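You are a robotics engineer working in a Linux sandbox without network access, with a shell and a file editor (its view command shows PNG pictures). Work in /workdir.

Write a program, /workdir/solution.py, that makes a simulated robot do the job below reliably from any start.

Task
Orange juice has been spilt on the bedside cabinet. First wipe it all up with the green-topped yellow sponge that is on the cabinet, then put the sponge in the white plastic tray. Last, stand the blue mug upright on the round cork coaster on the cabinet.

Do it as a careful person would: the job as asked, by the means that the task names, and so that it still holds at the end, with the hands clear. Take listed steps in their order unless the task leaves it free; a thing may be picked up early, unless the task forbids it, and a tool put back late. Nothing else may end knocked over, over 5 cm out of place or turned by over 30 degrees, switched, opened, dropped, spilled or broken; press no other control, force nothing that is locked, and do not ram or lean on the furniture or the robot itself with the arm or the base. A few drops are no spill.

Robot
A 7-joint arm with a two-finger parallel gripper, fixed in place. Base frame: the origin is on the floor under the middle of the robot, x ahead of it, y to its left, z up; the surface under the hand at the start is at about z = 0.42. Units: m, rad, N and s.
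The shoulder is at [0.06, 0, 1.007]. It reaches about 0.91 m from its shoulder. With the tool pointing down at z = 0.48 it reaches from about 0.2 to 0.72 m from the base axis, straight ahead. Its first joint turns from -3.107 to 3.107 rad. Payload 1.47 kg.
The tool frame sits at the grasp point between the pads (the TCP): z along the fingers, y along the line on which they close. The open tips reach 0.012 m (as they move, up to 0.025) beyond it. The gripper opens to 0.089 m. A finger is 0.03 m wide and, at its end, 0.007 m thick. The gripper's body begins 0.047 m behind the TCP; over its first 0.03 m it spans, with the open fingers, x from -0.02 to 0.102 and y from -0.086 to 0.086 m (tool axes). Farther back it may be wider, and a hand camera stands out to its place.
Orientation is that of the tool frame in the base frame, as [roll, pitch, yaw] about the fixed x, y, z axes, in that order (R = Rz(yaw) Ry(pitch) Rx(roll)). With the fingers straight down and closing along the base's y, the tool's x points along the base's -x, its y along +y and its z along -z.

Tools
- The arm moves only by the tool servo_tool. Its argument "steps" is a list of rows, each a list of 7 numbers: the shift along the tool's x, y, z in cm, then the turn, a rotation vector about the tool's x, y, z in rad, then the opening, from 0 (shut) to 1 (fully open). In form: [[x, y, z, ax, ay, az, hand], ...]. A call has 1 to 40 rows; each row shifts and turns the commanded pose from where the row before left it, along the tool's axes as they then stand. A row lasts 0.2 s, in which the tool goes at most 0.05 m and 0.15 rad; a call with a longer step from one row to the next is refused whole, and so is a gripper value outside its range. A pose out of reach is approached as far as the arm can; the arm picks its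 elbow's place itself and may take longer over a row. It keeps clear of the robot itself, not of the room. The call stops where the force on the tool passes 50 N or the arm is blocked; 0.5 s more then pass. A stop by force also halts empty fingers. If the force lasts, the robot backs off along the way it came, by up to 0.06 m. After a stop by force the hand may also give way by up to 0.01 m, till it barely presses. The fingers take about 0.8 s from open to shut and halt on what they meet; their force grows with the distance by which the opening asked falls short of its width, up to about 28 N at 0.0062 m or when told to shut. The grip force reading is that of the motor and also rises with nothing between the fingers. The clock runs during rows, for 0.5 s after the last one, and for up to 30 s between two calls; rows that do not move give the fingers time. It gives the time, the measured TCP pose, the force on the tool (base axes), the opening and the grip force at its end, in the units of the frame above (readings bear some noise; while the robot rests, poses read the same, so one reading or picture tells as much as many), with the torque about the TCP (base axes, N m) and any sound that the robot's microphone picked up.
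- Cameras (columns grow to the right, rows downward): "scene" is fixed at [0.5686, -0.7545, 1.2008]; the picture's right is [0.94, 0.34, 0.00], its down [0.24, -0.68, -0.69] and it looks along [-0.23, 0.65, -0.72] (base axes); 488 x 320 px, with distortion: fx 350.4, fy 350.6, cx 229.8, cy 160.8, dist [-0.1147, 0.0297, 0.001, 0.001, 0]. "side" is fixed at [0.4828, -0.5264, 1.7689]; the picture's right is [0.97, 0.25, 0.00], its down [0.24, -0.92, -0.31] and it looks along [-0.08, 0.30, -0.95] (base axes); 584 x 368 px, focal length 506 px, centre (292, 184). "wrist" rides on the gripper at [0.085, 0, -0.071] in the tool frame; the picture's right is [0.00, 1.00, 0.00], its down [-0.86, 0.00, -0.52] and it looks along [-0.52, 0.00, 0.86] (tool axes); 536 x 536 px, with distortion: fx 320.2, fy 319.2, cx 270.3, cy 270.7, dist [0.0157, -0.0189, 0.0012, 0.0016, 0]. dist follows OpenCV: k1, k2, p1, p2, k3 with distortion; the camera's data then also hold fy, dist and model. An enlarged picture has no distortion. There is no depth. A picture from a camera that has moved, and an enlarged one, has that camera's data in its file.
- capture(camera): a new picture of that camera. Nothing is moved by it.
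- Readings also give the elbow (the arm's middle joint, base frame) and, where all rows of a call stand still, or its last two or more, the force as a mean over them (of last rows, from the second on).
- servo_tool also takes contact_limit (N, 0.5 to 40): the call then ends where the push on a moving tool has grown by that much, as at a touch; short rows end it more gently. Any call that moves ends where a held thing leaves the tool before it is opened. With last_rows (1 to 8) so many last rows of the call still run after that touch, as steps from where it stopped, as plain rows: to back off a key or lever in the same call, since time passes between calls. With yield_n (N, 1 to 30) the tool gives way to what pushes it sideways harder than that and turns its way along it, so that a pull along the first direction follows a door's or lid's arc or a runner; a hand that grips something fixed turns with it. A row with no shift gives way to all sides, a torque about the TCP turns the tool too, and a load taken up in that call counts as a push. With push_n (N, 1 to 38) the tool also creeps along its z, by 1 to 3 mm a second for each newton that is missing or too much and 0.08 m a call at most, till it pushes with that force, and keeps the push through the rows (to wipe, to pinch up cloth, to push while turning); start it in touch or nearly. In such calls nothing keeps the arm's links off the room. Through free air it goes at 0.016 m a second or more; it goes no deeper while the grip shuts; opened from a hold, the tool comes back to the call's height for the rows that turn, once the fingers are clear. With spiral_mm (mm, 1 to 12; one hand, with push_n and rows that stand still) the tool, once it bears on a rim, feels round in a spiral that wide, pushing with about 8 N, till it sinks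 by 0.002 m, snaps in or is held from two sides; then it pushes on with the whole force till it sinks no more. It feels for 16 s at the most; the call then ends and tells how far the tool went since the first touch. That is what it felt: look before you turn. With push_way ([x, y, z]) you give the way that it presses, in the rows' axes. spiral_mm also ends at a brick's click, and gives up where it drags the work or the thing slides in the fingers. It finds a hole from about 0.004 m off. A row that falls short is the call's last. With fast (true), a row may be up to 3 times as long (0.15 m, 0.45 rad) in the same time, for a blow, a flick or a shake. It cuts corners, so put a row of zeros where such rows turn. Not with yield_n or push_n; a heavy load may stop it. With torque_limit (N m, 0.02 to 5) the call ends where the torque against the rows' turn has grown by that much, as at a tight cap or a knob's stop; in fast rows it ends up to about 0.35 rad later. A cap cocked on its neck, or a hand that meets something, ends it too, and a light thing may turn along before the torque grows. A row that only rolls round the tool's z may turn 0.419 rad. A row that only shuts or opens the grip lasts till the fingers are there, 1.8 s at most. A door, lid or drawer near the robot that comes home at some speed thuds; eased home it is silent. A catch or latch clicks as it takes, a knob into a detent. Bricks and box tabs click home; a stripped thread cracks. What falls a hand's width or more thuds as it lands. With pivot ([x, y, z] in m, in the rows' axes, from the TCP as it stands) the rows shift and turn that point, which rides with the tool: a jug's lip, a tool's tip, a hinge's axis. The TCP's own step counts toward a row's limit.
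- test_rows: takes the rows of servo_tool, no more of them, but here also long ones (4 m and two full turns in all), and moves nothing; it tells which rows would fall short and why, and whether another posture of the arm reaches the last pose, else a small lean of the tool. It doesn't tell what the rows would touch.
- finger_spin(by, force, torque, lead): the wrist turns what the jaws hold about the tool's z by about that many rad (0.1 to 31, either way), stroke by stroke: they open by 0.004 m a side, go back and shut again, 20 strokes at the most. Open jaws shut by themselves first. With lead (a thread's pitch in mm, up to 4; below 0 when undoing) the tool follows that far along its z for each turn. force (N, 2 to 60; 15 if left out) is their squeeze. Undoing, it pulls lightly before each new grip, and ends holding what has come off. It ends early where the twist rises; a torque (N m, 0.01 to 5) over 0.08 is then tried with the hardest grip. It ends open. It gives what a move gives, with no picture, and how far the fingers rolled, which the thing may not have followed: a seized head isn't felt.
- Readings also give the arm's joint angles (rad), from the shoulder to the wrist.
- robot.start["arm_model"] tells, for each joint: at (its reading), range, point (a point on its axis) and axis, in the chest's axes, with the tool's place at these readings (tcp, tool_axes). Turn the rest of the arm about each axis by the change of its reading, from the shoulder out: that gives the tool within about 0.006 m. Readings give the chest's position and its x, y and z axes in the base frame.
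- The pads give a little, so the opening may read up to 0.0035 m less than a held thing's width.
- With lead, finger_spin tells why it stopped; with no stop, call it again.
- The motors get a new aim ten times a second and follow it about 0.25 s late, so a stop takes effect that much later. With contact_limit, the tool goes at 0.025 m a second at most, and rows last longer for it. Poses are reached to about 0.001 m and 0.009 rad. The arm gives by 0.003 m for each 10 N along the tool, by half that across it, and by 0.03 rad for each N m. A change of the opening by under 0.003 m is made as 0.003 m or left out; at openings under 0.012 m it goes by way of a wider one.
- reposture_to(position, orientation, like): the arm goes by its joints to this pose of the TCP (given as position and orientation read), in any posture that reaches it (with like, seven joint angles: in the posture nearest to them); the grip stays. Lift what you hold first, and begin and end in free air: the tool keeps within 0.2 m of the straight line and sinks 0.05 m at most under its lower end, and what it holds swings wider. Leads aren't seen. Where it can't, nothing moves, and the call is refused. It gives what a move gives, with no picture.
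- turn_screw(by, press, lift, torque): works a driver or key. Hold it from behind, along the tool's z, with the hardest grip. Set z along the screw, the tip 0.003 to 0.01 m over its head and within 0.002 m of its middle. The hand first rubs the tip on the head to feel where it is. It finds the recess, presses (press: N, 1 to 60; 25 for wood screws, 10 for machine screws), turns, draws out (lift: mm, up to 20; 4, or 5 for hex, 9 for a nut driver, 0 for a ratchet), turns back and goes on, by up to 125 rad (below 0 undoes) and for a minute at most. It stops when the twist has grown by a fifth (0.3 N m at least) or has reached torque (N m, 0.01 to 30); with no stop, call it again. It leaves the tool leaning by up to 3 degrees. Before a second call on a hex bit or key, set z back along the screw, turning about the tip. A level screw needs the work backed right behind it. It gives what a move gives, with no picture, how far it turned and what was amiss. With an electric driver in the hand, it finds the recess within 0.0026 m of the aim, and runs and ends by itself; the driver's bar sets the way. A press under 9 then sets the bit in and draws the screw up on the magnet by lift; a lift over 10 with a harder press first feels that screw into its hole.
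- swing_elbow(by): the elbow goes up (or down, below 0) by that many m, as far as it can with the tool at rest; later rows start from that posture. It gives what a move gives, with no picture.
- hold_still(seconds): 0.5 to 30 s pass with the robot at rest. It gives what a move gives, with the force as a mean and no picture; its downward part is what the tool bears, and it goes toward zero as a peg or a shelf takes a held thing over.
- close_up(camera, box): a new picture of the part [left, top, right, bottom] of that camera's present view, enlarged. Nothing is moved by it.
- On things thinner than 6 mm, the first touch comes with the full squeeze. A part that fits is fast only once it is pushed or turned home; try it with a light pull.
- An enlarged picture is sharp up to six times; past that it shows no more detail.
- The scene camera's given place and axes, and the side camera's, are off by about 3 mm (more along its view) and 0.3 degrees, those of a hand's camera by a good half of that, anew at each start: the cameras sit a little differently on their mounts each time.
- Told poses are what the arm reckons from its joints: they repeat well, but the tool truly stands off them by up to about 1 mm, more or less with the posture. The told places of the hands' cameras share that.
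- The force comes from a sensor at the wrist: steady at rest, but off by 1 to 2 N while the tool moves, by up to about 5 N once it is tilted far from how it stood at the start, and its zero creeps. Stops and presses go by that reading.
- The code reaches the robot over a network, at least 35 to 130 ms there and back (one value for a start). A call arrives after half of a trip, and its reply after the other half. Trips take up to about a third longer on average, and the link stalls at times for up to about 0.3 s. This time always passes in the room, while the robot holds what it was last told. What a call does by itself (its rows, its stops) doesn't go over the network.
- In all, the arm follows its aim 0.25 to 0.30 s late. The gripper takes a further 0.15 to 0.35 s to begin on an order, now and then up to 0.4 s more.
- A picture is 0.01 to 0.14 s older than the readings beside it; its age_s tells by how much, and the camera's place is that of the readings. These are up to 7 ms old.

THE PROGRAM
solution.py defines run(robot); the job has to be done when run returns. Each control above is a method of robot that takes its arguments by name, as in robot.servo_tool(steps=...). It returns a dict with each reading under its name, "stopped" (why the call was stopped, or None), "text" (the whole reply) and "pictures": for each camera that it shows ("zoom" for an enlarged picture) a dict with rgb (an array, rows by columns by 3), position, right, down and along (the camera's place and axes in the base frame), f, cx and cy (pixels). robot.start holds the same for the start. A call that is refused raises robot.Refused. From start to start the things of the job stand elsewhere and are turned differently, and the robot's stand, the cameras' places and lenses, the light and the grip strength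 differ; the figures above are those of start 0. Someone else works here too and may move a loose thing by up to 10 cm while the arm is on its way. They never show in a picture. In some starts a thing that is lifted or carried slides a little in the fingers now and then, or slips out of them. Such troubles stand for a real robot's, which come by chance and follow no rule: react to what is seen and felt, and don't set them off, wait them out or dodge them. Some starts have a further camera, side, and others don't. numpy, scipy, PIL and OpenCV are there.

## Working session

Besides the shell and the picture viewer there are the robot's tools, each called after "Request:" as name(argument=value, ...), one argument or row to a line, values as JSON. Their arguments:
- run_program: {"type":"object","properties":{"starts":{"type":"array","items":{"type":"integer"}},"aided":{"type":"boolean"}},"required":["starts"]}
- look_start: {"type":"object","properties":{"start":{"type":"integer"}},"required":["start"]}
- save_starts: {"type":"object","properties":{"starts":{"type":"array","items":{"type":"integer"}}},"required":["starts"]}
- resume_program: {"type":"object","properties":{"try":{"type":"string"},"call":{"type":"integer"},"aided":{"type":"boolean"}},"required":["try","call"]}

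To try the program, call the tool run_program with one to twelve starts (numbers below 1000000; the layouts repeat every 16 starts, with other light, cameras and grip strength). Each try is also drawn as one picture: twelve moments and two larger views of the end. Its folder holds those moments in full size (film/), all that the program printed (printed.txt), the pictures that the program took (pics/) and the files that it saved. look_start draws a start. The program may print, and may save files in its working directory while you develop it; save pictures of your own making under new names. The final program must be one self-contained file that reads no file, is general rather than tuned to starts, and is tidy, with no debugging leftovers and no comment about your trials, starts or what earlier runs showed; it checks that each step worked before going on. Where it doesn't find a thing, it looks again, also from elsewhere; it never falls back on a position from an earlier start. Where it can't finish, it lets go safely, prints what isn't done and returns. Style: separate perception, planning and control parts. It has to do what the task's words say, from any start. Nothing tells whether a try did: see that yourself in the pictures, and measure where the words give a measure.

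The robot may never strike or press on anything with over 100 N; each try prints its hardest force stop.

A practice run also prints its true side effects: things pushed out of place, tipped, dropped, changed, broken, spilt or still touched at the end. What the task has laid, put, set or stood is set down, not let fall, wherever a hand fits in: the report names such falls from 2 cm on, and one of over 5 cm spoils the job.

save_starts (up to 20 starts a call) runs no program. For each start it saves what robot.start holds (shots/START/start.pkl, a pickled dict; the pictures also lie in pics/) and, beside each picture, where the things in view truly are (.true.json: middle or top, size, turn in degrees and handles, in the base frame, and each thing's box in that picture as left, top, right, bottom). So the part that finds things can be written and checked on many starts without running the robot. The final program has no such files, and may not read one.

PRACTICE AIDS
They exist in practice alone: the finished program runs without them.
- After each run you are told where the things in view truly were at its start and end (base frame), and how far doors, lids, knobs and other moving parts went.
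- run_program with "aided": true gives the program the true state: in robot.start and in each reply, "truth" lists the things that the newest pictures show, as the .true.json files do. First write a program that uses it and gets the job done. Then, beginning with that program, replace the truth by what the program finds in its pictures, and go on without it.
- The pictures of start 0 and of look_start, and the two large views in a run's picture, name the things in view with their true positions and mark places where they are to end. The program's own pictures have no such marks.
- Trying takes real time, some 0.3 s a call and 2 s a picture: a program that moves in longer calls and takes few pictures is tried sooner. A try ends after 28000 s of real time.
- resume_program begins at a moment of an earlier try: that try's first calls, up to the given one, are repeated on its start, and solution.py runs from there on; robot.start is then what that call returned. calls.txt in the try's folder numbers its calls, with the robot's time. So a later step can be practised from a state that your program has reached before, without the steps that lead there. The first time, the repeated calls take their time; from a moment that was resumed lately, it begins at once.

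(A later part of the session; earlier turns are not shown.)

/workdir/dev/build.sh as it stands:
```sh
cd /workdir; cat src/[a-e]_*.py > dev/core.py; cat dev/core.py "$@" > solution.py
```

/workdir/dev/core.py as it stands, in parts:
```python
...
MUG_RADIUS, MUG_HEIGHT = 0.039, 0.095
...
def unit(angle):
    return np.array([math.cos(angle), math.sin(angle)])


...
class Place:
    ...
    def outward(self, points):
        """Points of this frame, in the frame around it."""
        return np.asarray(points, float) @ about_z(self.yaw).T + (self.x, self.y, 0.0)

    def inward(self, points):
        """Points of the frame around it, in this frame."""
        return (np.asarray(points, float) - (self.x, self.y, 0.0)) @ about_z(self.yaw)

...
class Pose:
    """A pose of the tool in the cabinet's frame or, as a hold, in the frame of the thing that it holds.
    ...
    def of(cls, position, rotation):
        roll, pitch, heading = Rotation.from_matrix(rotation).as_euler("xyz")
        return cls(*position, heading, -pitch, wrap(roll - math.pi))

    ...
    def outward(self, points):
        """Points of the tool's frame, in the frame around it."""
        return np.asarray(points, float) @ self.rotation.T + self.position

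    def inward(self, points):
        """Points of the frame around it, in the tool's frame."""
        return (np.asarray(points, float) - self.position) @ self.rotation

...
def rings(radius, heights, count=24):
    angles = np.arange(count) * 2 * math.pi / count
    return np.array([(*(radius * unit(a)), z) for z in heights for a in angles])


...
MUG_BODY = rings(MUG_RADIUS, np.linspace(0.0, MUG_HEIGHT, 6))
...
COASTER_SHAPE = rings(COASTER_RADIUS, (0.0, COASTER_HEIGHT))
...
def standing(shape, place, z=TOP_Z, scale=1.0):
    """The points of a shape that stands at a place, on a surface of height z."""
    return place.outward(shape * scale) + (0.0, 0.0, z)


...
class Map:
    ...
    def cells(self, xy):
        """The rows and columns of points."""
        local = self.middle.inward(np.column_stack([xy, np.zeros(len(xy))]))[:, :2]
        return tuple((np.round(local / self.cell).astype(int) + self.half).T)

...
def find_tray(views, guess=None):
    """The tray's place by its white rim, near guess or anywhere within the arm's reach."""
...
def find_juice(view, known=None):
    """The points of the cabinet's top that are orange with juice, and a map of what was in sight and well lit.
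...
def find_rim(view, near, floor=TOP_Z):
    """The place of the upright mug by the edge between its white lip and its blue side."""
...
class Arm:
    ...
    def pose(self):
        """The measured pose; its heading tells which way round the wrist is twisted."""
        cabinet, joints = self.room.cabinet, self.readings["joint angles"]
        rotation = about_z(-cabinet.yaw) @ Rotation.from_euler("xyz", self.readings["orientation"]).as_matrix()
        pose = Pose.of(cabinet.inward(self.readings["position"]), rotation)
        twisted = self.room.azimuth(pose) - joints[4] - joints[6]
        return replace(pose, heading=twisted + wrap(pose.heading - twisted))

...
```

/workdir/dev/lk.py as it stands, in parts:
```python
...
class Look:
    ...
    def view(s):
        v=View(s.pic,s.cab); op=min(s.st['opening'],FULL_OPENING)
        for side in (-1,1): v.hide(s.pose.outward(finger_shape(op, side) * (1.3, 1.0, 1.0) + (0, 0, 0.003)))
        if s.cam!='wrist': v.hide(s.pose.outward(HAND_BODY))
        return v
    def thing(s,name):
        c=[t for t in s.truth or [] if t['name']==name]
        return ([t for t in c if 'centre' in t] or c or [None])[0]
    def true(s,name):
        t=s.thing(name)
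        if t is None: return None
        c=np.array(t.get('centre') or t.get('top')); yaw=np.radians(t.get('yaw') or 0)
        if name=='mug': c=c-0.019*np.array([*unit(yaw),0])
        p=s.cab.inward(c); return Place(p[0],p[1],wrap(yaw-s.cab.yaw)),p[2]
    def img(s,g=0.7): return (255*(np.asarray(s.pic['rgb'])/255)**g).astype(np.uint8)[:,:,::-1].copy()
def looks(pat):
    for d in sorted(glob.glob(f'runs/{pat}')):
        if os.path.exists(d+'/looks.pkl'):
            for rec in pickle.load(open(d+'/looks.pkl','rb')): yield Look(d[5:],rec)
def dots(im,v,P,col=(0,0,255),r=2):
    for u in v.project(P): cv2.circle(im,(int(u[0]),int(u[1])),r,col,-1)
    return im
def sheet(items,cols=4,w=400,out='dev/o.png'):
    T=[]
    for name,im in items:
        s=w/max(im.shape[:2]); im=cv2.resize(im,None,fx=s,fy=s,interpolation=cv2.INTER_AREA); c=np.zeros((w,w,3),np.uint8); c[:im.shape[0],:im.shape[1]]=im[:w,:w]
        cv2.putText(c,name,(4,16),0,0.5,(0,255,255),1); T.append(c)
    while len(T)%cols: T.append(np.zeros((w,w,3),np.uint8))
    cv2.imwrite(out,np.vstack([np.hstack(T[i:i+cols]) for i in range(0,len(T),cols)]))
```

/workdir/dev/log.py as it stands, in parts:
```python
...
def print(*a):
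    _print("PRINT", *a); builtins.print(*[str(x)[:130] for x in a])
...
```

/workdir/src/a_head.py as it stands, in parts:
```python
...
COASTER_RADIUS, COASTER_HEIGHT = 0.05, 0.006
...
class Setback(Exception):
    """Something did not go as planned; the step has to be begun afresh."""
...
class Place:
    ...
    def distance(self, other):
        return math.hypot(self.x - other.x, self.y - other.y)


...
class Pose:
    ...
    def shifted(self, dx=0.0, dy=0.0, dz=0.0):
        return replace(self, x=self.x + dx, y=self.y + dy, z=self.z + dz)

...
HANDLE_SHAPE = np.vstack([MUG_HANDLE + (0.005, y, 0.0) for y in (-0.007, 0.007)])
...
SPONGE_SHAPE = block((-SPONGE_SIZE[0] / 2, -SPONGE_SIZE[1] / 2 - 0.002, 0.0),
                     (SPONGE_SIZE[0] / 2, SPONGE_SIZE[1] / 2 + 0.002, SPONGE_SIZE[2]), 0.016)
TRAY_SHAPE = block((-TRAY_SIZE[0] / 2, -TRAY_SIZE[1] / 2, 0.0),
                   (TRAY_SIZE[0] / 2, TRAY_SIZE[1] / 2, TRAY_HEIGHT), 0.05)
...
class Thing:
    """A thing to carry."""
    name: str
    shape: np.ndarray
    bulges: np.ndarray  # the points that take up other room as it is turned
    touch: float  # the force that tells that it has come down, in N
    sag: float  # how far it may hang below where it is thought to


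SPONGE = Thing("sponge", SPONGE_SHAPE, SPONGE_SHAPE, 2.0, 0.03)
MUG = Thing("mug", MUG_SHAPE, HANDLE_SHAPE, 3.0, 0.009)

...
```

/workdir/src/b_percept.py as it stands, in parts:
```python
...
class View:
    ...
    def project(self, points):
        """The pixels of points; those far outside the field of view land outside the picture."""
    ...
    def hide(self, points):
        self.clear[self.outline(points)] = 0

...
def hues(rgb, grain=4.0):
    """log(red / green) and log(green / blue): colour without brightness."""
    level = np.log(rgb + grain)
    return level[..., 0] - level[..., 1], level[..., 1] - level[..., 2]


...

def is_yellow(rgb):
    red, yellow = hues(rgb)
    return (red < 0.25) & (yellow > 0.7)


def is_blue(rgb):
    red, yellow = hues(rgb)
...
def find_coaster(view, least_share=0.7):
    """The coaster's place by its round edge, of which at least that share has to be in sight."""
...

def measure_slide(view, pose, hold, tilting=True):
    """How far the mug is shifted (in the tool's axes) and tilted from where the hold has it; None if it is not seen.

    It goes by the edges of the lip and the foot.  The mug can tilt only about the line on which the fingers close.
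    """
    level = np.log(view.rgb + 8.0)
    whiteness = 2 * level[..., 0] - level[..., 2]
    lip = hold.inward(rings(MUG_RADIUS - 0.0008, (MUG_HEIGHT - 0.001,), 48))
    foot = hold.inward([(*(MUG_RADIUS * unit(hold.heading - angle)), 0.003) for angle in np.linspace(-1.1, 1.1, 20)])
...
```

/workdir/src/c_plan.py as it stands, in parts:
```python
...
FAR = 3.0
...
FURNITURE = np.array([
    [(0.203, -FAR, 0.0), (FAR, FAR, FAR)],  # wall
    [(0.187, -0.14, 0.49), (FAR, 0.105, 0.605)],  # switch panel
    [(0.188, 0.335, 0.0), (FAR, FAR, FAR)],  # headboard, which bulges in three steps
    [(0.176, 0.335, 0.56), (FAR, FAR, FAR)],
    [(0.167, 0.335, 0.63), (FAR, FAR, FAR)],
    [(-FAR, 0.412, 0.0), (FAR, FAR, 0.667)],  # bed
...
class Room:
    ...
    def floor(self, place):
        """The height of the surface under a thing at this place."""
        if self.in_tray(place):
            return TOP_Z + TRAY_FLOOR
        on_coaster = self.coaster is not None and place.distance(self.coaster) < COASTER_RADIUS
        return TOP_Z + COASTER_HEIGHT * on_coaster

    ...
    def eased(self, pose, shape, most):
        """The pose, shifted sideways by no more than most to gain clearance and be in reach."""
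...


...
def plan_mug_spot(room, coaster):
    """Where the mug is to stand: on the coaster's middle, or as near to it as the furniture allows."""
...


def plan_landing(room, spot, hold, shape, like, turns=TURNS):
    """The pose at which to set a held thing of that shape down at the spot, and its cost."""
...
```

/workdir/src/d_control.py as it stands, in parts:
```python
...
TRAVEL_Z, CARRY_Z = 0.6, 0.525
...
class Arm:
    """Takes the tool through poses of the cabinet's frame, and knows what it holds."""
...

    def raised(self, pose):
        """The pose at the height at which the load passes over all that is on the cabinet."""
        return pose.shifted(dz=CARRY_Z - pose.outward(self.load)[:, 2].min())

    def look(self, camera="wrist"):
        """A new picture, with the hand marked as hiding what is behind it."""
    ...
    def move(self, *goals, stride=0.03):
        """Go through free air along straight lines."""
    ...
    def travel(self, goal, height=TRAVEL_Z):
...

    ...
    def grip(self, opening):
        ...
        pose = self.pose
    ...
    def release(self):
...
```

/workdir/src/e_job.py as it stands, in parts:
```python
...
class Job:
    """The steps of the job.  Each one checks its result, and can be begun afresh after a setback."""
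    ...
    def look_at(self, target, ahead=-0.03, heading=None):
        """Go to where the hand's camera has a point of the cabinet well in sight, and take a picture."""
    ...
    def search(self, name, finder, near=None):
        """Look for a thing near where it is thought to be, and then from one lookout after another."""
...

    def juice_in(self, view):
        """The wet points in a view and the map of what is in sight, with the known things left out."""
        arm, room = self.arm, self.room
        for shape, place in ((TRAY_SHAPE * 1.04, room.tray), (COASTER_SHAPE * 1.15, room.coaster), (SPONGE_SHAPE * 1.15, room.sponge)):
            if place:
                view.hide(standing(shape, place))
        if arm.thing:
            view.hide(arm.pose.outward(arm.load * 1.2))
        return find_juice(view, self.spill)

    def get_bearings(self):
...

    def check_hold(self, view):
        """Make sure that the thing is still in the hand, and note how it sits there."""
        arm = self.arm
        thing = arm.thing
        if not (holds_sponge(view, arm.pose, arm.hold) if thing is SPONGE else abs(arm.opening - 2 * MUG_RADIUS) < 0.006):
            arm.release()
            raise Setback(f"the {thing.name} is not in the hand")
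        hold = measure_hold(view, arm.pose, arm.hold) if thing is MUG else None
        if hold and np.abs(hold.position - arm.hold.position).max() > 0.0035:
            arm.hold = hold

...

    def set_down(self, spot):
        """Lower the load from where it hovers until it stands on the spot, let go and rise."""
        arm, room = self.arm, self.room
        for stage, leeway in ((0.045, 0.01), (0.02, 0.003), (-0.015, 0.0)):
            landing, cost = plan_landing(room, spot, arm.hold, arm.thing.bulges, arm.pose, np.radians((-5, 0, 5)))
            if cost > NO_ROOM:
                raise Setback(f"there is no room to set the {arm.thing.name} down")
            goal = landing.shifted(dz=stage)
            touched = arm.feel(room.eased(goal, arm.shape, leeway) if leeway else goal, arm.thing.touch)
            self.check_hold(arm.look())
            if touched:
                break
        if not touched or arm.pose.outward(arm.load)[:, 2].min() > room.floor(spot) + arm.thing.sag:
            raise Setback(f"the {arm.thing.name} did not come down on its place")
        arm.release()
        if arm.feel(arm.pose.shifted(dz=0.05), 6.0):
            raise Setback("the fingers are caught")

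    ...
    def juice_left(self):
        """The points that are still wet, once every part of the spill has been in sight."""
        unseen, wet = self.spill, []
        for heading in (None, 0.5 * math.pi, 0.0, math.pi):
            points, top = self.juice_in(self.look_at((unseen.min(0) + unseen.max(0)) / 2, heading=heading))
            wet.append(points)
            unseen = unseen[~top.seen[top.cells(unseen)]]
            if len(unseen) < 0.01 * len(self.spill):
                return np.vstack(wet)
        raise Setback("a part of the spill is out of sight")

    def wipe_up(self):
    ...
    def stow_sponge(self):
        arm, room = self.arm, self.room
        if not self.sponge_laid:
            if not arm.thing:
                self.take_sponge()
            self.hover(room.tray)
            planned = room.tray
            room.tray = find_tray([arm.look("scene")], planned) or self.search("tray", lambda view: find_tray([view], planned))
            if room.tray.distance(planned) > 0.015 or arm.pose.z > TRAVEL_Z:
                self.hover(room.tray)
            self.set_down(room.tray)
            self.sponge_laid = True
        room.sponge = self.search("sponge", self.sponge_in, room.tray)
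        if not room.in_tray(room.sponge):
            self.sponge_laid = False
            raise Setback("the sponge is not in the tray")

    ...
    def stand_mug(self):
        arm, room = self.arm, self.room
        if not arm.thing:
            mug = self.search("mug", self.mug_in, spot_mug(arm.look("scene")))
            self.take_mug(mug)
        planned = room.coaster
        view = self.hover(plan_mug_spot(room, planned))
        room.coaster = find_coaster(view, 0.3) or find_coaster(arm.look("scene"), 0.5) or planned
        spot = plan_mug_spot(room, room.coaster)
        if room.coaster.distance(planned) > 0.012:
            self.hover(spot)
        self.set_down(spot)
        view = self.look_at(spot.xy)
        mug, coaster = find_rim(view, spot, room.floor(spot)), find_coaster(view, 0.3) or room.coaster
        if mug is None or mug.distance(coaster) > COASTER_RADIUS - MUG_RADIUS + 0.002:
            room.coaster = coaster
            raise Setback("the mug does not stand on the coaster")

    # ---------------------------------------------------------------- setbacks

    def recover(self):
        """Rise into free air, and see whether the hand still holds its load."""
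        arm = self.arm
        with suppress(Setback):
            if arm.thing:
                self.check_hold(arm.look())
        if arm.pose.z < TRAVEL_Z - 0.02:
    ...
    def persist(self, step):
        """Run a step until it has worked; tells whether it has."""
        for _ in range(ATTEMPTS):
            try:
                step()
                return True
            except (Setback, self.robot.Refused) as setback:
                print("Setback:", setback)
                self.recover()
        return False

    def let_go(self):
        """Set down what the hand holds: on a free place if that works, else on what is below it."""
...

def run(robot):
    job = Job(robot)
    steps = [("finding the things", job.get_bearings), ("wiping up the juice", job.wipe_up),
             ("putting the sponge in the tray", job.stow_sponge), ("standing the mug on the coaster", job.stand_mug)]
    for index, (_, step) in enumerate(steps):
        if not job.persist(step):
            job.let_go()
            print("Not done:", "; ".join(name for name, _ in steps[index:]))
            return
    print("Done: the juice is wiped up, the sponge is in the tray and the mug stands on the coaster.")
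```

```bash
cd /workdir && python3 - <<'EOF'
import re
p='src/b_percept.py'; s=open(p).read()
i=s.index('def measure_slide')
s=s[:i]+'''def measure_hold(view, pose, hold):
    """How the mug, taken with that hold, now sits in the hand, by the edges of its lip and foot; None if they are not seen.

    It can slide between the fingers, and tilt about the line on which they close.
    """
    level = np.log(view.rgb + 8.0)
    whiteness = 2 * level[..., 0] - level[..., 2]
    lip = hold.inward(rings(MUG_RADIUS - 0.0008, (MUG_HEIGHT - 0.001,), 48))
    foot = hold.inward([(*(MUG_RADIUS * unit(hold.heading - angle)), 0.003) for angle in np.linspace(-1.1, 1.1, 20)])

    def fits(slides, gap):
        ahead, aside, drop, tilt = slides.T[..., None]
        layer, contrasts = cv2.GaussianBlur(whiteness, (0, 0), gap / 2), []
        for edge in (lip, foot):
            x = np.cos(tilt) * edge[:, 0] + np.sin(tilt) * edge[:, 2] + ahead
            z = np.cos(tilt) * edge[:, 2] - np.sin(tilt) * edge[:, 0] + drop
            pixels = view.project(pose.outward(np.stack([x, edge[:, 1] + aside, z], -1)))
            tangent = np.gradient(pixels, axis=1)
            normal = tangent[..., ::-1] * (1, -1) / np.linalg.norm(tangent, axis=-1, keepdims=True)
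            light, dark = (cv2.remap(layer, (pixels + side * gap * normal).astype(np.float32), None, cv2.INTER_LINEAR,
                                     borderMode=cv2.BORDER_REPLICATE) for side in (1, -1))
            contrasts.append(np.tanh(np.maximum(light - dark, 0) / 0.8))
        return np.hstack(contrasts).mean(1) - 2.0 * slides[:, 3] ** 2

    wide = (np.arange(-0.021, 0.022, 0.0015), [0.0], np.arange(-0.012, 0.05, 0.0015), np.arange(-0.27, 0.28, 0.03))
    fine = np.linspace(-0.003, 0.003, 9)
    best = np.zeros(4)
    for gap, steps in ((5.0, wide), (3.0, (fine, fine[::2], fine, 13 * fine))):
        slides = best + np.array(list(itertools.product(*steps)))
        quality = fits(slides, gap)
        best = slides[np.argmax(quality)]
    if quality.max() < 0.3:
        return None
    ahead, _, drop, tilt = best
    rotation = hold.rotation @ Rotation.from_rotvec((0.0, -tilt, 0.0)).as_matrix()
    return Pose.of(hold.position - rotation @ (ahead, 0.0, drop), rotation)
'''
s=s.replace('''def is_yellow(rgb):
    red, yellow = hues(rgb)
    return (red < 0.25) & (yellow > 0.7)


''','')
open(p,'w').write(s)
EOF
grep -n is_yellow src/*.py; sh dev/build.sh; cat > dev/t10.py <<'EOF'
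import sys,time; sys.path.insert(0,'dev')
from lk import *
pat=sys.argv[1]
E=[]
for L in looks(pat):
    if L.cam!='wrist' or L.hold is None or L.hold.z<0.045 and 'mug' not in L.who: continue
    if abs(L.st['opening']-0.078)>0.005: continue
    t=L.thing('mug')
    if t is None: continue
    m,z=L.true('mug')
    h=measure_hold(L.view,L.pose,L.hold)
    c=L.pose.inward([m.x,m.y,z])
    if h is None: print(L.run,L.n,'None'); continue
    e=(h.inward([0,0,0.0475])-c)*1000; e0=(L.hold.inward([0,0,0.0475])-c)*1000
    E.append((*e,*e0,np.linalg.norm(h.position-L.hold.position)*1000, math.degrees(h.lean-L.hold.lean)))
    if np.abs(e).max()>4.5: print(L.run,L.n,L.who,e.round(1),e0.round(1))
E=np.array(E); print(len(E)); print(E.mean(0).round(1),E.std(0).round(1),np.abs(E).max(0).round(1))
print('--- coaster at hover')
for L in looks(pat):
    if L.who.startswith('look<hover<stand_mug') or L.who.startswith('look<set_down<stand_mug') or (L.cam=='scene' and L.hold and 'stand_mug' in L.who):
        v=L.view; v.hide(L.pose.outward(L.hold.inward(MUG_BODY*(1.08,1.08,1)))); c=L.true('coaster')
        f=find_coaster(v,0.25); print(L.run,L.n,L.cam,round(L.pose.z,3),round(L.pose.lean,1),f and c and ((f.xy-c[0].xy)*1000).round(1))
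EOF
python3 dev/t10.py '01[34]_*'
```

```text
014_start10 127 look<take_mug<stand_mug [-5.   0.1  0. ] [ 0.2  0.1 -0.7]
014_start10 142 look<set_down<stand_mug [-4.7  0.2  0.8] [-2.   0.2  4.1]
014_start10 223 look<take_mug<stand_mug [-5.6 -0.8  1. ] [ 1.  -0.8 -1.2]
014_start10 297 look<set_down<stand_mug [-2.  -0.4  4.5] [-4.5 -0.4  1.2]
014_start10 299 look<set_down<stand_mug [-2.8 -0.4  4.6] [-4.4 -0.4  1.3]
014_start8 127 look<take_mug<stand_mug [-4.5  0.3  1.3] [-2.9  0.3  0.6]
014_start8 129 look<take_mug<stand_mug [-4.9 -0.5  0.7] [-5.7 -0.5  4.5]
014_start8 132 look<hover<stand_mug [-13.7  -0.2  19. ] [-4.7 -0.2  4.7]
014_start8 135 look<hover<stand_mug [-4.8 -0.1  1.3] [-5.6 -0.1  5.1]
014_start8 137 look<set_down<stand_mug [-4.7  0.5  0.6] [-5.5  0.5  4.4]
014_start8 139 look<set_down<stand_mug [-4.9 -0.4  1.8] [-4.9 -0.4  4.9]
106
[-1.7  0.1  0.4 -1.8  0.1 -0.   3.4  0.1] [2.1 0.6 2.8 2.1 0.6 4.8 4.6 1.7] [13.7  1.7 19.   6.1  1.7 44.5 45.8  6.9]
--- coaster at hover
013_start4 71 wrist 0.596 -0.4 [-5.7 -0.9]
013_start4 73 wrist 0.541 -0.4 [-4.9 -0.9]
013_start4 75 wrist 0.516 -0.4 [-4.1 -1.7]
013_start4 78 wrist 0.496 -0.4 [-6.1 -0.1]
014_start10 71 wrist 0.595 -0.4 [0.  0.2]
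014_start10 73 wrist 0.541 -0.4 [-0.8  0.2]
014_start10 75 wrist 0.517 -0.4 [ 1.6 -0.2]
014_start10 78 wrist 0.499 -0.4 None
014_start10 100 wrist 0.585 0.0 [ 0.8 -0.6]
014_start10 103 wrist 0.585 -0.0 None
014_start10 105 wrist 0.531 -0.0 None
014_start10 107 wrist 0.506 -0.0 None
014_start10 110 wrist 0.487 -0.0 None
014_start10 132 wrist 0.586 0.1 [ 0.2 -0. ]
014_start10 135 wrist 0.585 0.0 None
014_start10 137 wrist 0.532 0.1 [ 0.2 -1.6]
014_start10 139 wrist 0.506 0.1 None
014_start10 142 wrist 0.487 -0.0 None
014_start10 164 wrist 0.585 0.0 [ 0.2 -0. ]
014_start10 167 wrist 0.585 0.0 None
014_start10 169 wrist 0.531 0.0 None
014_start10 171 wrist 0.506 -0.0 None
014_start10 174 wrist 0.487 -0.0 None
014_start10 196 wrist 0.587 0.0 [ 1.  -0.8]
014_start10 199 wrist 0.587 0.0 None
014_start10 201 wrist 0.532 0.0 [ 1. -0.]
014_start10 203 wrist 0.51 0.0 None
014_start10 206 wrist 0.489 0.0 None
014_start10 228 wrist 0.627 0.0 [ 0.  -0.8]
014_start10 231 wrist 0.63 0.0 [ 0.8 -0. ]
014_start10 233 wrist 0.577 0.0 [ 0. -0.]
014_start10 235 wrist 0.552 0.0 [ 0.8 -0. ]
014_start10 238 wrist 0.531 0.0 [ 0.8 -0. ]
014_start10 260 wrist 0.588 0.0 [-0.8 -1. ]
014_start10 263 wrist 0.588 0.0 None
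014_start10 265 wrist 0.533 0.0 None
014_start10 267 wrist 0.509 0.0 None
014_start10 270 wrist 0.486 0.0 None
014_start10 292 wrist 0.586 0.1 [0.  0.2]
014_start10 295 wrist 0.586 0.1 None
014_start10 297 wrist 0.533 0.1 [ 0. -1.]
014_start10 299 wrist 0.507 0.1 None
014_start10 302 wrist 0.488 0.1 None
014_start11 67 wrist 0.59 -0.2 [1. 2.]
014_start11 69 wrist 0.54 -0.2 [1. 2.]
014_start11 71 wrist 0.515 -0.2 [0.2 2. ]
014_start11 74 wrist 0.492 -0.2 [0.2 2. ]
014_start13 73 wrist 0.59 -0.2 [-1.   1.8]
014_start13 75 wrist 0.536 -0.2 [-1.8  0.2]
014_start13 77 wrist 0.512 -0.2 [-2.6  1. ]
014_start13 80 wrist 0.491 -0.2 [-1.8  1. ]
014_start15 224 wrist 0.588 -0.1 [ -78.4 -285.8]
014_start15 227 wrist 0.589 -0.1 None
014_start15 229 wrist 0.541 -0.1 None
014_start15 232 wrist 0.523 -0.1 None
014_start15 237 wrist 0.587 -0.1 None
014_start15 238 scene 0.587 -0.1 [-6.  5.]
014_start15 242 wrist 0.592 -0.1 [2.4 3.8]
014_start15 244 wrist 0.538 -0.1 [0.8 3. ]
014_start15 246 wrist 0.513 -0.1 [2.  3.8]
014_start15 249 wrist 0.493 -0.1 [2.  3.8]
014_start8 103 wrist 0.587 -0.1 [-1.2  0.6]
014_start8 105 wrist 0.534 -0.1 [-1.2 -0.2]
014_start8 107 wrist 0.508 -0.1 [-2. -1.]
014_start8 110 wrist 0.489 -0.1 [-1.2 -1. ]
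014_start8 132 wrist 0.592 -0.1 [-2.   0.2]
014_start8 135 wrist 0.59 -0.1 [-2.8 -0.6]
014_start8 137 wrist 0.537 -0.1 [-2.  -0.6]
014_start8 139 wrist 0.512 -0.1 [-2.8 -1.4]
014_start8 142 wrist 0.49 -0.1 [-1.8 -0.2]
014_start9 104 wrist 0.592 -0.3 [-1.8 -1. ]
014_start9 106 wrist 0.538 -0.3 [-2.6 -0.2]
014_start9 108 wrist 0.514 -0.3 [-1.8 -1.8]
014_start9 111 wrist 0.495 -0.3 [-2.6  0.6]
```

```bash
cd /workdir && cat > dev/t.py <<'EOF'
import sys,time; sys.path.insert(0,'dev')
from lk import *
it=[]
for L in looks('014_*'):
    if (L.run,L.n) in [('014_start10',100),('014_start10',103),('014_start10',105),('014_start15',224),('014_start15',227),('014_start8',132)]:
        v=L.view; im=L.img(); c=L.true('coaster')[0]
        dots(im,v,standing(COASTER_SHAPE,c),r=1)
        h=measure_hold(v,L.pose,L.hold); dots(im,v,L.pose.outward(h.inward(rings(MUG_RADIUS,(0,MUG_HEIGHT)))),(0,255,0),1)
        it.append((f'{L.run} {L.n}',im))
sheet(it,3,500)
EOF
python3 dev/t.py
```

```text
(no output)
```

View /workdir/dev/o.png

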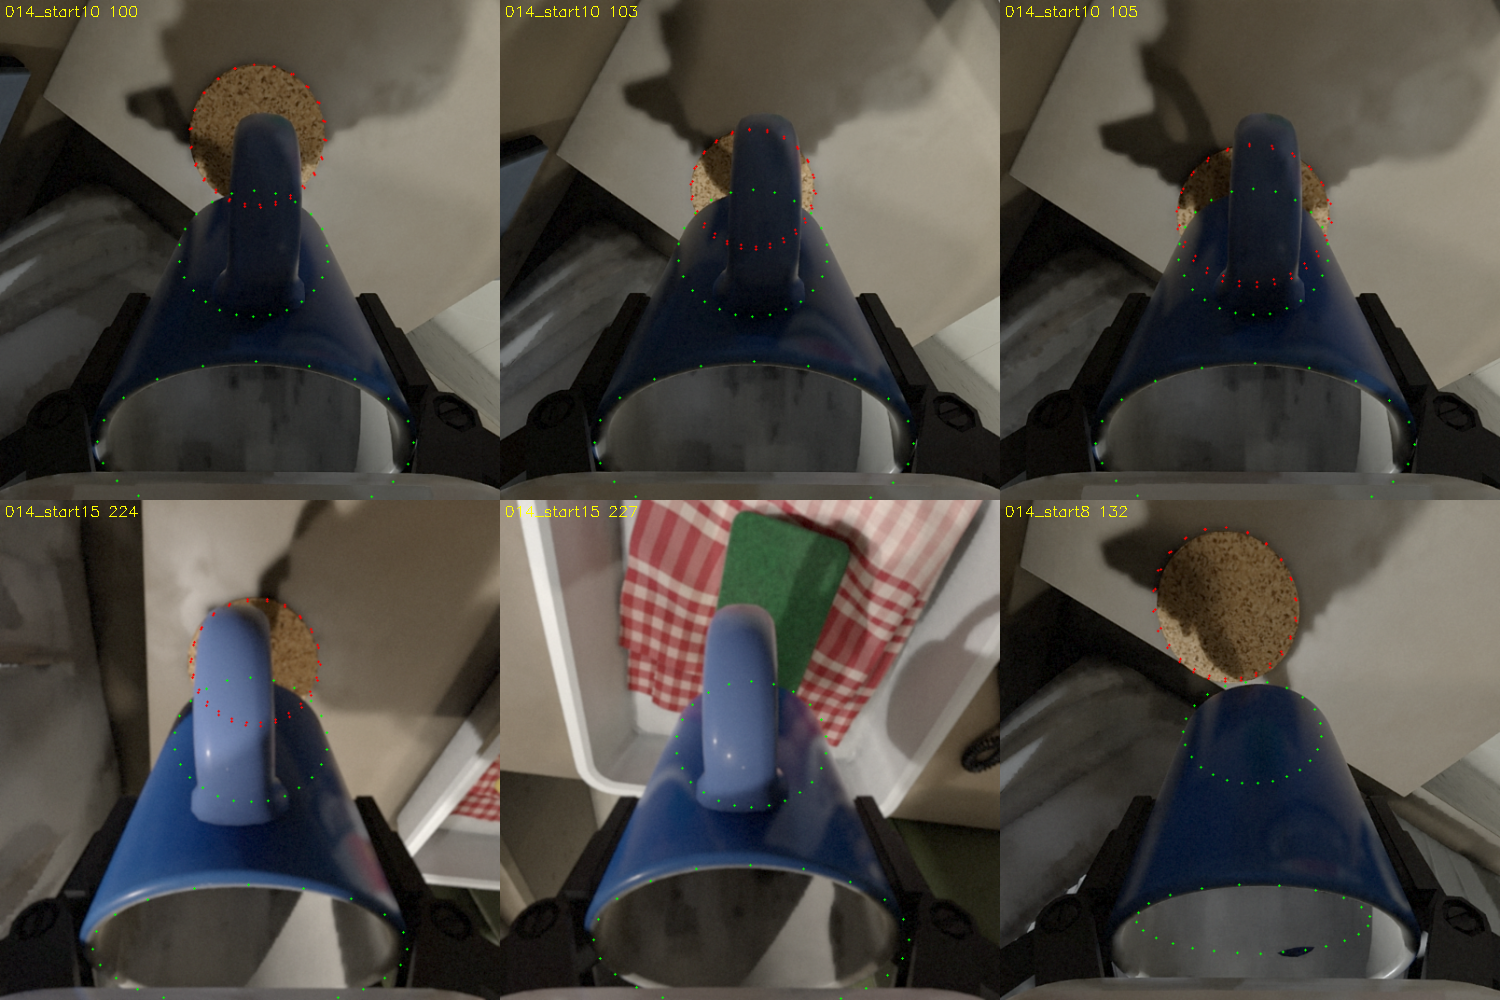

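```bash
cd /workdir && python3 - <<'EOF'
p='src/b_percept.py'; s=open(p).read()
s=s.replace("return np.hstack(contrasts).mean(1) - 2.0 * slides[:, 3] ** 2","return np.hstack(contrasts).mean(1) - 2.0 * slides[:, 3] ** 2 - 2.0 * np.abs(slides[:, 0])")
s=s.replace("wide = (np.arange(-0.021, 0.022, 0.0015), [0.0], np","wide = (np.arange(-0.021, 0.022, 0.0015), (-0.0015, 0.0, 0.0015), np")
open(p,'w').write(s)
EOF
sh dev/build.sh; python3 dev/t10.py '01[34]_*' | sed '/coaster/,$d'; grep -n "left the tool" -B6 -A8 runs/014_start12/log.txt | cut -c1-200; grep -n "^22[0-6]" -A1 runs/014_start10/log.txt | cut -c1-200
```

```text
82-64 t158 feel<close_in<take_mug n15 [-0.127 -0.334 0.485 h36 l-0.20] o0.0888 g0 F[0.4, 0.4, 0.1] J[-0.6, 1.3, -0.2, 1.7, 0.1, 0.2, -1.4] W0.040 
83-65 t160 grip<take_mug<stand_mug n3 [-0.126 -0.334 0.486 h36 l-0.20] o0.0788 g28 F[2.7, -0.4, 2.8] J[-0.6, 1.3, -0.2, 1.7, 0.1, 0.2, -1.4] W0.042 
84-66 look<take_mug<stand_mug wrist hold [0.0, 0.0, 0.065, -2.443, -0.2, 0.0]
85-67 t163 move<take_mug<stand_mug n9 [-0.127 -0.334 0.589 h36 l-0.20] o0.0788 g28 F[0.5, 0.0, -3.0] J[-0.6, 1.0, -0.3, 1.9, 0.1, 0.3, -1.5] W0.139 
86-      truth mug [-0.143, -0.332, 0.571] 176.0 tilt 1
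87-68 look<take_mug<stand_mug wrist hold [0.0, 0.0, 0.065, -2.443, -0.2, 0.0]
88:69 t166 move<travel<hover n26 [0.000 -0.198 0.590 h51 l-0.20] o0.0000 g19 F[0.3, 0.5, 0.1] J[-0.2, 1.0, -0.3, 1.9, 0.0, 0.4, -1.3] W0.178 stopped in row 9: the held thing left the tool; the command
89-      truth mug [-0.127, -0.276, 0.451] 137.0 tilt 89
90-      MOVED coiled handset cord [-0.032, -0.216, 0.43] None tilt None
91:PRINT Setback: the arm stopped in row 9: the held thing left the tool; the commanded pose is now the measured one
92-70 look<recover<_run_code wrist hold [0.0, 0.0, 0.065, -2.443, -0.2, 0.0]
93-71 t169 grip<release<check_hold n3 [0.001 -0.198 0.590 h51 l-0.20] o0.0888 g0 F[0.5, 0.2, 0.3] J[-0.2, 1.0, -0.3, 1.9, 0.0, 0.4, -1.3] W0.178 
94-72 look<stand_mug<_run_code scene 
95-73 t171 move<travel<look_at n6 [0.000 -0.198 0.709 h51 l-0.20] o0.0888 g0 F[0.5, 0.3, 0.1] J[-0.2, 0.6, -0.3, 2.0, -0.0, 0.6, -1.3] W0.180 
96-74 t173 move<travel<look_at n8 [-0.118 -0.266 0.711 h51 l-0.00] o0.0888 g0 F[0.4, 0.2, 0.1] J[-0.7, 0.5, -0.1, 2.2, 0.2, 0.4, -1.8] W0.238 
97-75 look<look_at<search wrist 
98-76 t178 move<travel<look_at n17 [-0.039 0.100 0.711 h90 l0.00] o0.0888 g0 F[0.3, 0.0, 0.4] J[-0.0, 0.4, 0.1, 2.5, -0.1, 0.3, -1.5] W0.269 
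99-77 t180 move<travel<look_at n9 [-0.001 0.270 0.709 h90 l-0.00] o0.0888 g0 F[0.3, 0.1, 0.3] J[0.4, 0.5, 0.1, 2.2, -0.1, 0.4, -1.1] W0.199 
273:220 look<close_in<take_mug wrist 
274:221 t390 feel<close_in<take_mug n15 [0.060 0.289 0.485 h-48 l0.00] o0.0888 g0 F[-0.2, 0.0, 0.0] J[0.4, 1.2, 0.0, 1.8, -0.2, 0.1, 1.4] W0.108 
275:222 t392 grip<take_mug<stand_mug n3 [0.060 0.289 0.487 h-48 l0.00] o0.0768 g22 F[1.4, -0.8, 2.5] J[0.4, 1.2, 0.0, 1.8, -0.2, 0.1, 1.4] W0.108 
276:223 look<take_mug<stand_mug wrist hold [0.0, 0.0, 0.06, 0.0, 0.0, 0.0]
277:224 t395 move<take_mug<stand_mug n9 [0.061 0.289 0.584 h-48 l0.00] o0.0780 g23 F[-0.3, -0.1, -3.0] J[0.4, 0.9, 0.1, 2.0, -0.2, 0.2, 1.4] W0.128 
278-      truth mug [0.073, 0.276, 0.527] -48.0 tilt 1
279:225 look<take_mug<stand_mug wrist hold [0.0, 0.0, 0.06, 0.0, 0.0, 0.0]
280:226 t397 move<travel<hover n4 [0.061 0.288 0.626 h-48 l0.00] o0.0780 g23 F[-0.2, 0.0, -2.9] J[0.3, 0.8, 0.1, 2.0, -0.2, 0.3, 1.4] W0.129 
281-      truth mug [0.073, 0.275, 0.569] -48.0 tilt 1Traceback (most recent call last):
  File "/workdir/dev/t10.py", line 11, in <module>
    h=measure_hold(L.view,L.pose,L.hold)
  File "/workdir/dev/core.py", line 470, in measure_hold
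    quality = fits(slides, gap)
  File "/workdir/dev/core.py", line 460, in fits
    light, dark = (cv2.remap(layer, (pixels + side * gap * normal).astype(np.float32), None, cv2.INTER_LINEAR,
    ^^^^^^^^^^^
  File "/workdir/dev/core.py", line 460, in <genexpr>
    light, dark = (cv2.remap(layer, (pixels + side * gap * normal).astype(np.float32), None, cv2.INTER_LINEAR,
                   ~~~~~~~~~^^^^^^^^^^^^^^^^^^^^^^^^^^^^^^^^^^^^^^^^^^^^^^^^^^^^^^^^^^^^^^^^^^^^^^^^^^^^^^^^^^
                             borderMode=cv2.BORDER_REPLICATE) for side in (1, -1))
                             ^^^^^^^^^^^^^^^^^^^^^^^^^^^^^^^^
cv2.error: OpenCV(4.12.0) /io/opencv/modules/imgproc/src/imgwarp.cpp:1713: error: (-215:Assertion failed) dst.cols < SHRT_MAX && dst.rows < SHRT_MAX && src.cols < SHRT_MAX && src.rows < SHRT_MAX in function 'remap'
```

```bash
cd /workdir && python3 - <<'EOF'
p='src/b_percept.py'; s=open(p).read()
s=s.replace("        quality = fits(slides, gap)\n","        quality = np.concatenate([fits(part, gap) for part in np.array_split(slides, 8)])\n")
open(p,'w').write(s)
EOF
sh dev/build.sh; time python3 dev/t10.py '01[34]_*' | sed '/coaster/,$d'
```

```text
014_start10 127 look<take_mug<stand_mug [-5.   0.1  0. ] [ 0.2  0.1 -0.7]
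014_start10 139 look<set_down<stand_mug [-3.   0.2  5. ] [-4.6  0.2  1. ]
014_start10 223 look<take_mug<stand_mug [-4.8 -0.8  0.3] [ 1.  -0.8 -1.2]
014_start10 297 look<set_down<stand_mug [-2.  -0.4  4.5] [-4.5 -0.4  1.2]
014_start10 299 look<set_down<stand_mug [-2.8 -0.4  4.6] [-4.4 -0.4  1.3]
014_start8 127 look<take_mug<stand_mug [-4.5  0.3  1.3] [-2.9  0.3  0.6]
014_start8 129 look<take_mug<stand_mug [-4.9 -0.5  0.7] [-5.7 -0.5  4.5]
014_start8 132 look<hover<stand_mug [-4.7 -0.2  1.7] [-4.7 -0.2  4.7]
014_start8 135 look<hover<stand_mug [-4.8 -0.1  1.3] [-5.6 -0.1  5.1]
014_start8 137 look<set_down<stand_mug [-4.7  0.5  0.6] [-5.5  0.5  4.4]
014_start8 139 look<set_down<stand_mug [-4.9 -0.4  1.8] [-4.9 -0.4  4.9]
106
[-1.6  0.1  0.1 -1.8  0.1 -0.   3.2  0.2] [1.6 0.6 2.2 2.1 0.6 4.8 4.3 1.6] [ 5.   1.7  5.   6.1  1.7 44.5 45.   4. ]
real	1m3.731s
user	0m57.721s
sys	0m8.679s
```

```bash
cd /workdir && python3 - <<'EOF'
p='src/e_job.py'; s=open(p).read()
def rep(a,b,n=1):
    global s
    assert s.count(a)>=1,a
    if n==1: assert s.count(a)==1,a
    s=s.replace(a,b)
i=s.index('    def check_hold'); j=s.index('    def set_down')
s=s[:i]+'''    def check_hold(self):
        """Make sure that the thing is still in the hand, and note how far the mug has slid in the fingers."""
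        arm = self.arm
        thing = arm.thing
        if not arm.grips(thing):
            arm.release()
            raise Setback(f"the {thing.name} is not in the hand")
        hold = measure_hold(arm.look(), arm.pose, arm.hold) if thing is MUG else None
        if hold and np.linalg.norm(hold.position - arm.hold.position) > 0.007:
            arm.hold = hold

    def hover(self, spot, stand_off=0.0):
        """Carry the load to above the spot, or to so far short of it, as the hand's camera sees it."""
        arm = self.arm
        landing, _ = plan_landing(self.room, spot, arm.hold, arm.thing.bulges, arm.pose)
        goal = arm.raised(landing).shifted(*(-stand_off * unit(landing.heading)))
        goal = self.room.eased(goal, arm.shape, 0.03 + stand_off)
        arm.travel(goal, goal.z)
        self.check_hold()

'''+s[j:]
rep("self.check_hold(arm.look())","self.check_hold()",0)
rep('''    def juice_in(self, view):
        """The wet points in a view and the map of what is in sight, with the known things left out."""
        arm, room = self.arm, self.room
        for shape, place in ((TRAY_SHAPE * 1.04, room.tray), (COASTER_SHAPE * 1.15, room.coaster), (SPONGE_SHAPE * 1.15, room.sponge)):
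            if place:
                view.hide(standing(shape, place))
        if arm.thing:
            view.hide(arm.pose.outward(arm.load * 1.2))
        return find_juice(view, self.spill)
''','''    def coaster_in(self, view, least_share=0.35):
        view.hide(standing(TRAY_SHAPE * 1.04, self.room.tray))
        if self.arm.thing:
            view.hide(self.arm.pose.outward(self.arm.hold.inward(MUG_BODY * (1.08, 1.08, 1.0))))
        return find_coaster(view, least_share)

    def juice_in(self, view):
        """The wet points in a view and the map of what is in sight, with the known things left out."""
        arm, room = self.arm, self.room
        for shape, place in ((TRAY_SHAPE * 1.04, room.tray), (COASTER_SHAPE * 1.15, room.coaster),
                             (SPONGE_SHAPE * 1.15, room.sponge)):
            if place:
                view.hide(standing(shape, place))
        if arm.thing:
            view.hide(arm.pose.outward(arm.load * 1.2))
        return find_juice(view, self.spill)
''')
rep('''        """The points that are still wet, once every part of the spill has been in sight."""
        unseen, wet = self.spill, []
        for heading in (None, 0.5 * math.pi, 0.0, math.pi):
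            points, top = self.juice_in(self.look_at((unseen.min(0) + unseen.max(0)) / 2, heading=heading))
            wet.append(points)
            unseen = unseen[~top.seen[top.cells(unseen)]]
            if len(unseen) < 0.01 * len(self.spill):
                return np.vstack(wet)
        raise Setback("a part of the spill is out of sight")
''','''        """The points that are still wet; what is hidden or in shadow is looked at again from another side."""
        unseen, wet = self.spill, []
        for heading in (None, 0.5 * math.pi, 0.0, math.pi):
            points, top = self.juice_in(self.look_at((unseen.min(0) + unseen.max(0)) / 2, heading=heading))
            wet.append(points)
            unseen = unseen[~top.seen[top.cells(unseen)]]
            if len(unseen) < 0.01 * len(self.spill):
                break
        if len(unseen) > 0.3 * len(self.spill):
            raise Setback("a part of the spill is out of sight")
        return np.vstack(wet)
''')
rep('''            planned = room.tray
            room.tray = find_tray([arm.look("scene")], planned) or self.search("tray", lambda view: find_tray([view], planned))
            if room.tray.distance(planned) > 0.015 or arm.pose.z > TRAVEL_Z:
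                self.hover(room.tray)
''','''            tray = find_tray([arm.look("scene")], room.tray)
            if tray is None or tray.distance(room.tray) > 0.025:
                room.tray = self.search("tray", lambda view: find_tray([view], room.tray), tray or room.tray)
                self.hover(room.tray)
''')
i=s.index('        planned = room.coaster'); j=s.index('    # ---------------------------------------------------------------- setbacks')
s=s[:i]+'''        self.hover(room.coaster, stand_off=0.05)
        room.coaster = (self.coaster_in(arm.look()) or self.coaster_in(arm.look("scene"), 0.6)
                        or self.search("coaster", self.coaster_in, room.coaster))
        spot = plan_mug_spot(room, room.coaster)
        self.hover(spot)
        self.set_down(spot)
        view = self.look_at(spot.xy)
        mug = find_rim(view, spot, room.floor(spot))
        view.hide(standing(MUG_BODY * (1.06, 1.06, 1.0), mug or spot, room.floor(spot)))
        room.coaster = self.coaster_in(view, 0.2) or room.coaster
        if mug is None or mug.distance(room.coaster) > COASTER_RADIUS - MUG_RADIUS + 0.002:
            raise Setback("the mug does not stand on the coaster")

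'''+s[j:]
i=s.index('def run(robot)')
s=s[:i]+'''def run(robot):
    job = Job(robot)
    steps = {"wiping up the juice": job.wipe_up, "putting the sponge in the tray": job.stow_sponge,
             "standing the mug on the coaster": job.stand_mug}
    undone = [name for name, step in steps.items() if not job.persist(step)] if job.persist(job.get_bearings) else list(steps)
    if undone:
        print("Not done:", "; ".join(undone))
    else:
        print("Done: the juice is wiped up, the sponge is in the tray and the mug stands on the coaster.")
'''
rep('''                self.recover()
        return False
''','''                self.recover()
        self.let_go()
        return False
''')
rep('"""Run a step until it has worked; tells whether it has."""','"""Run a step until it has worked, or else end with an empty hand; tells whether it has worked."""')
open(p,'w').write(s)

p='src/d_control.py'; s=open(p).read()
rep('''    def raised(self, pose):''','''    def grips(self, thing):
        """Whether the fingers bear on something as wide as that thing."""
        return abs(self.opening - thing.width) < 0.006 and self.readings["grasp_force"] > 2.5

    def raised(self, pose):''')
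open(p,'w').write(s)

p='src/a_head.py'; s=open(p).read()
rep('''    touch: float  #''','''    width: float  # the opening of the fingers that hold it
    touch: float  #''')
rep('SPONGE_SHAPE, SPONGE_SHAPE, 2.0, 0.03)','SPONGE_SHAPE, SPONGE_SHAPE, 0.046, 2.0, 0.03)')
rep('MUG_SHAPE, HANDLE_SHAPE, 3.0, 0.009)','MUG_SHAPE, HANDLE_SHAPE, 2 * MUG_RADIUS, 3.0, 0.012)')
open(p,'w').write(s)

p='src/c_plan.py'; s=open(p).read()
rep("[(0.203, -FAR","[(0.201, -FAR"); rep("[(0.187, -0.14","[(0.185, -0.14"); rep("[(0.188, 0.335","[(0.186, 0.335"); rep("[(0.176, 0.335","[(0.174, 0.335"); rep("[(0.167, 0.335","[(0.165, 0.335")
open(p,'w').write(s)
EOF
cat > dev/exp2.py <<'EOF'

def run(robot):
    arm = Arm(robot)
    for o in (0.042, 0.042, 0.0887, 0.042):
        arm.grip(o); print(arm.readings["opening"], arm.readings["grasp_force"])
    arm.move(arm.pose.shifted(dz=0.03)); print(arm.readings["opening"], arm.readings["grasp_force"])
EOF
sh dev/build.sh dev/exp2.py
```

```text
(no output)
```

Request:
run_program(
  starts=[0],
  aided=true,
)

```text
start 0: the program ran to its end; ended at 8 s after 5 calls; force stops 0; side effects: sponge was laid on the spill, not wiped over it; picture: runs/016_start0/film.png
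truly, at the start (base frame, m): sponge middle [0.53, 0.1, 0.436]; white plastic tray middle [0.5, -0.09, 0.45], turned -90.0 degrees; mug middle [0.398, -0.405, 0.467], turned 13.0 degrees; coaster top [0.635, 0.146, 0.426], turned 97.0 degrees; room light switch middle [0.687, 0.0, 0.553], turned to 7.0 degrees (shut -7.0, open 7.0); sofa light switch middle [0.687, -0.025, 0.553], turned to 7.0 degrees (shut -7.0, open 7.0); bed light switch middle [0.687, -0.051, 0.553], turned to 7.0 degrees (shut -7.0, open 7.0); reading light switch middle [0.687, -0.076, 0.553], turned to -7.0 degrees (shut -7.0, open 7.0); coaster middle [0.635, 0.146, 0.423], turned 97.0 degrees; fan switch middle [0.687, -0.102, 0.553], turned to -7.0 degrees (shut -7.0, open 7.0); checked cloth middle [0.506, -0.096, 0.429], its own corners [[0.418, 0.008, 0.427], [0.409, -0.011, 0.429], [0.461, 0.008, 0.426], [0.453, 0.014, 0.432]], 26% lying open; telephone line plug middle [0.686, -0.134, 0.523], turned -90.0 degrees
truly, at the end (base frame, m): sponge middle [0.53, 0.1, 0.436]; white plastic tray middle [0.5, -0.09, 0.45], turned -90.0 degrees; mug middle [0.398, -0.405, 0.467], turned 13.0 degrees; coaster top [0.635, 0.146, 0.426], turned 97.0 degrees; room light switch middle [0.687, 0.0, 0.553], turned to 7.0 degrees (shut -7.0, open 7.0); sofa light switch middle [0.687, -0.025, 0.553], turned to 7.0 degrees (shut -7.0, open 7.0); bed light switch middle [0.687, -0.051, 0.553], turned to 7.0 degrees (shut -7.0, open 7.0); reading light switch middle [0.687, -0.076, 0.553], turned to -7.0 degrees (shut -7.0, open 7.0); fan switch middle [0.687, -0.102, 0.553], turned to -7.0 degrees (shut -7.0, open 7.0); coaster middle [0.635, 0.146, 0.423], turned 97.0 degrees; telephone line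 plug middle [0.686, -0.134, 0.523], turned -90.0 degrees; checked cloth middle [0.506, -0.096, 0.429], its own corners [[0.418, 0.008, 0.427], [0.409, -0.011, 0.429], [0.461, 0.008, 0.426], [0.453, 0.014, 0.432]], 26% lying open
truly, parts that move: room light switch turns from -7 (shut) to 7 (open) degrees: 7 at the start, 7 to 7 on the way, 7 at the end; sofa light switch turns from -7 (shut) to 7 (open) degrees: 7 at the start, 7 to 7 on the way, 7 at the end; bed light switch turns from -7 (shut) to 7 (open) degrees: 7 at the start, 7 to 7 on the way, 7 at the end; reading light switch turns from -7 (shut) to 7 (open) degrees: -7 at the start, -7 to -7 on the way, -7 at the end; fan switch turns from -7 (shut) to 7 (open) degrees: -7 at the start, -7 to -7 on the way, -7 at the end
0.042 0.0
0.042 0.0
0.0884 0.1
0.042 0.1
0.042 0.0
```

```bash
cd /workdir && sh dev/build.sh dev/log.py && python3 -c "import ast;ast.parse(open('solution.py').read())" && python3 -m pyflakes dev/core.py 2>&1 | head
```

```text
python3.13: No module named pyflakes
```

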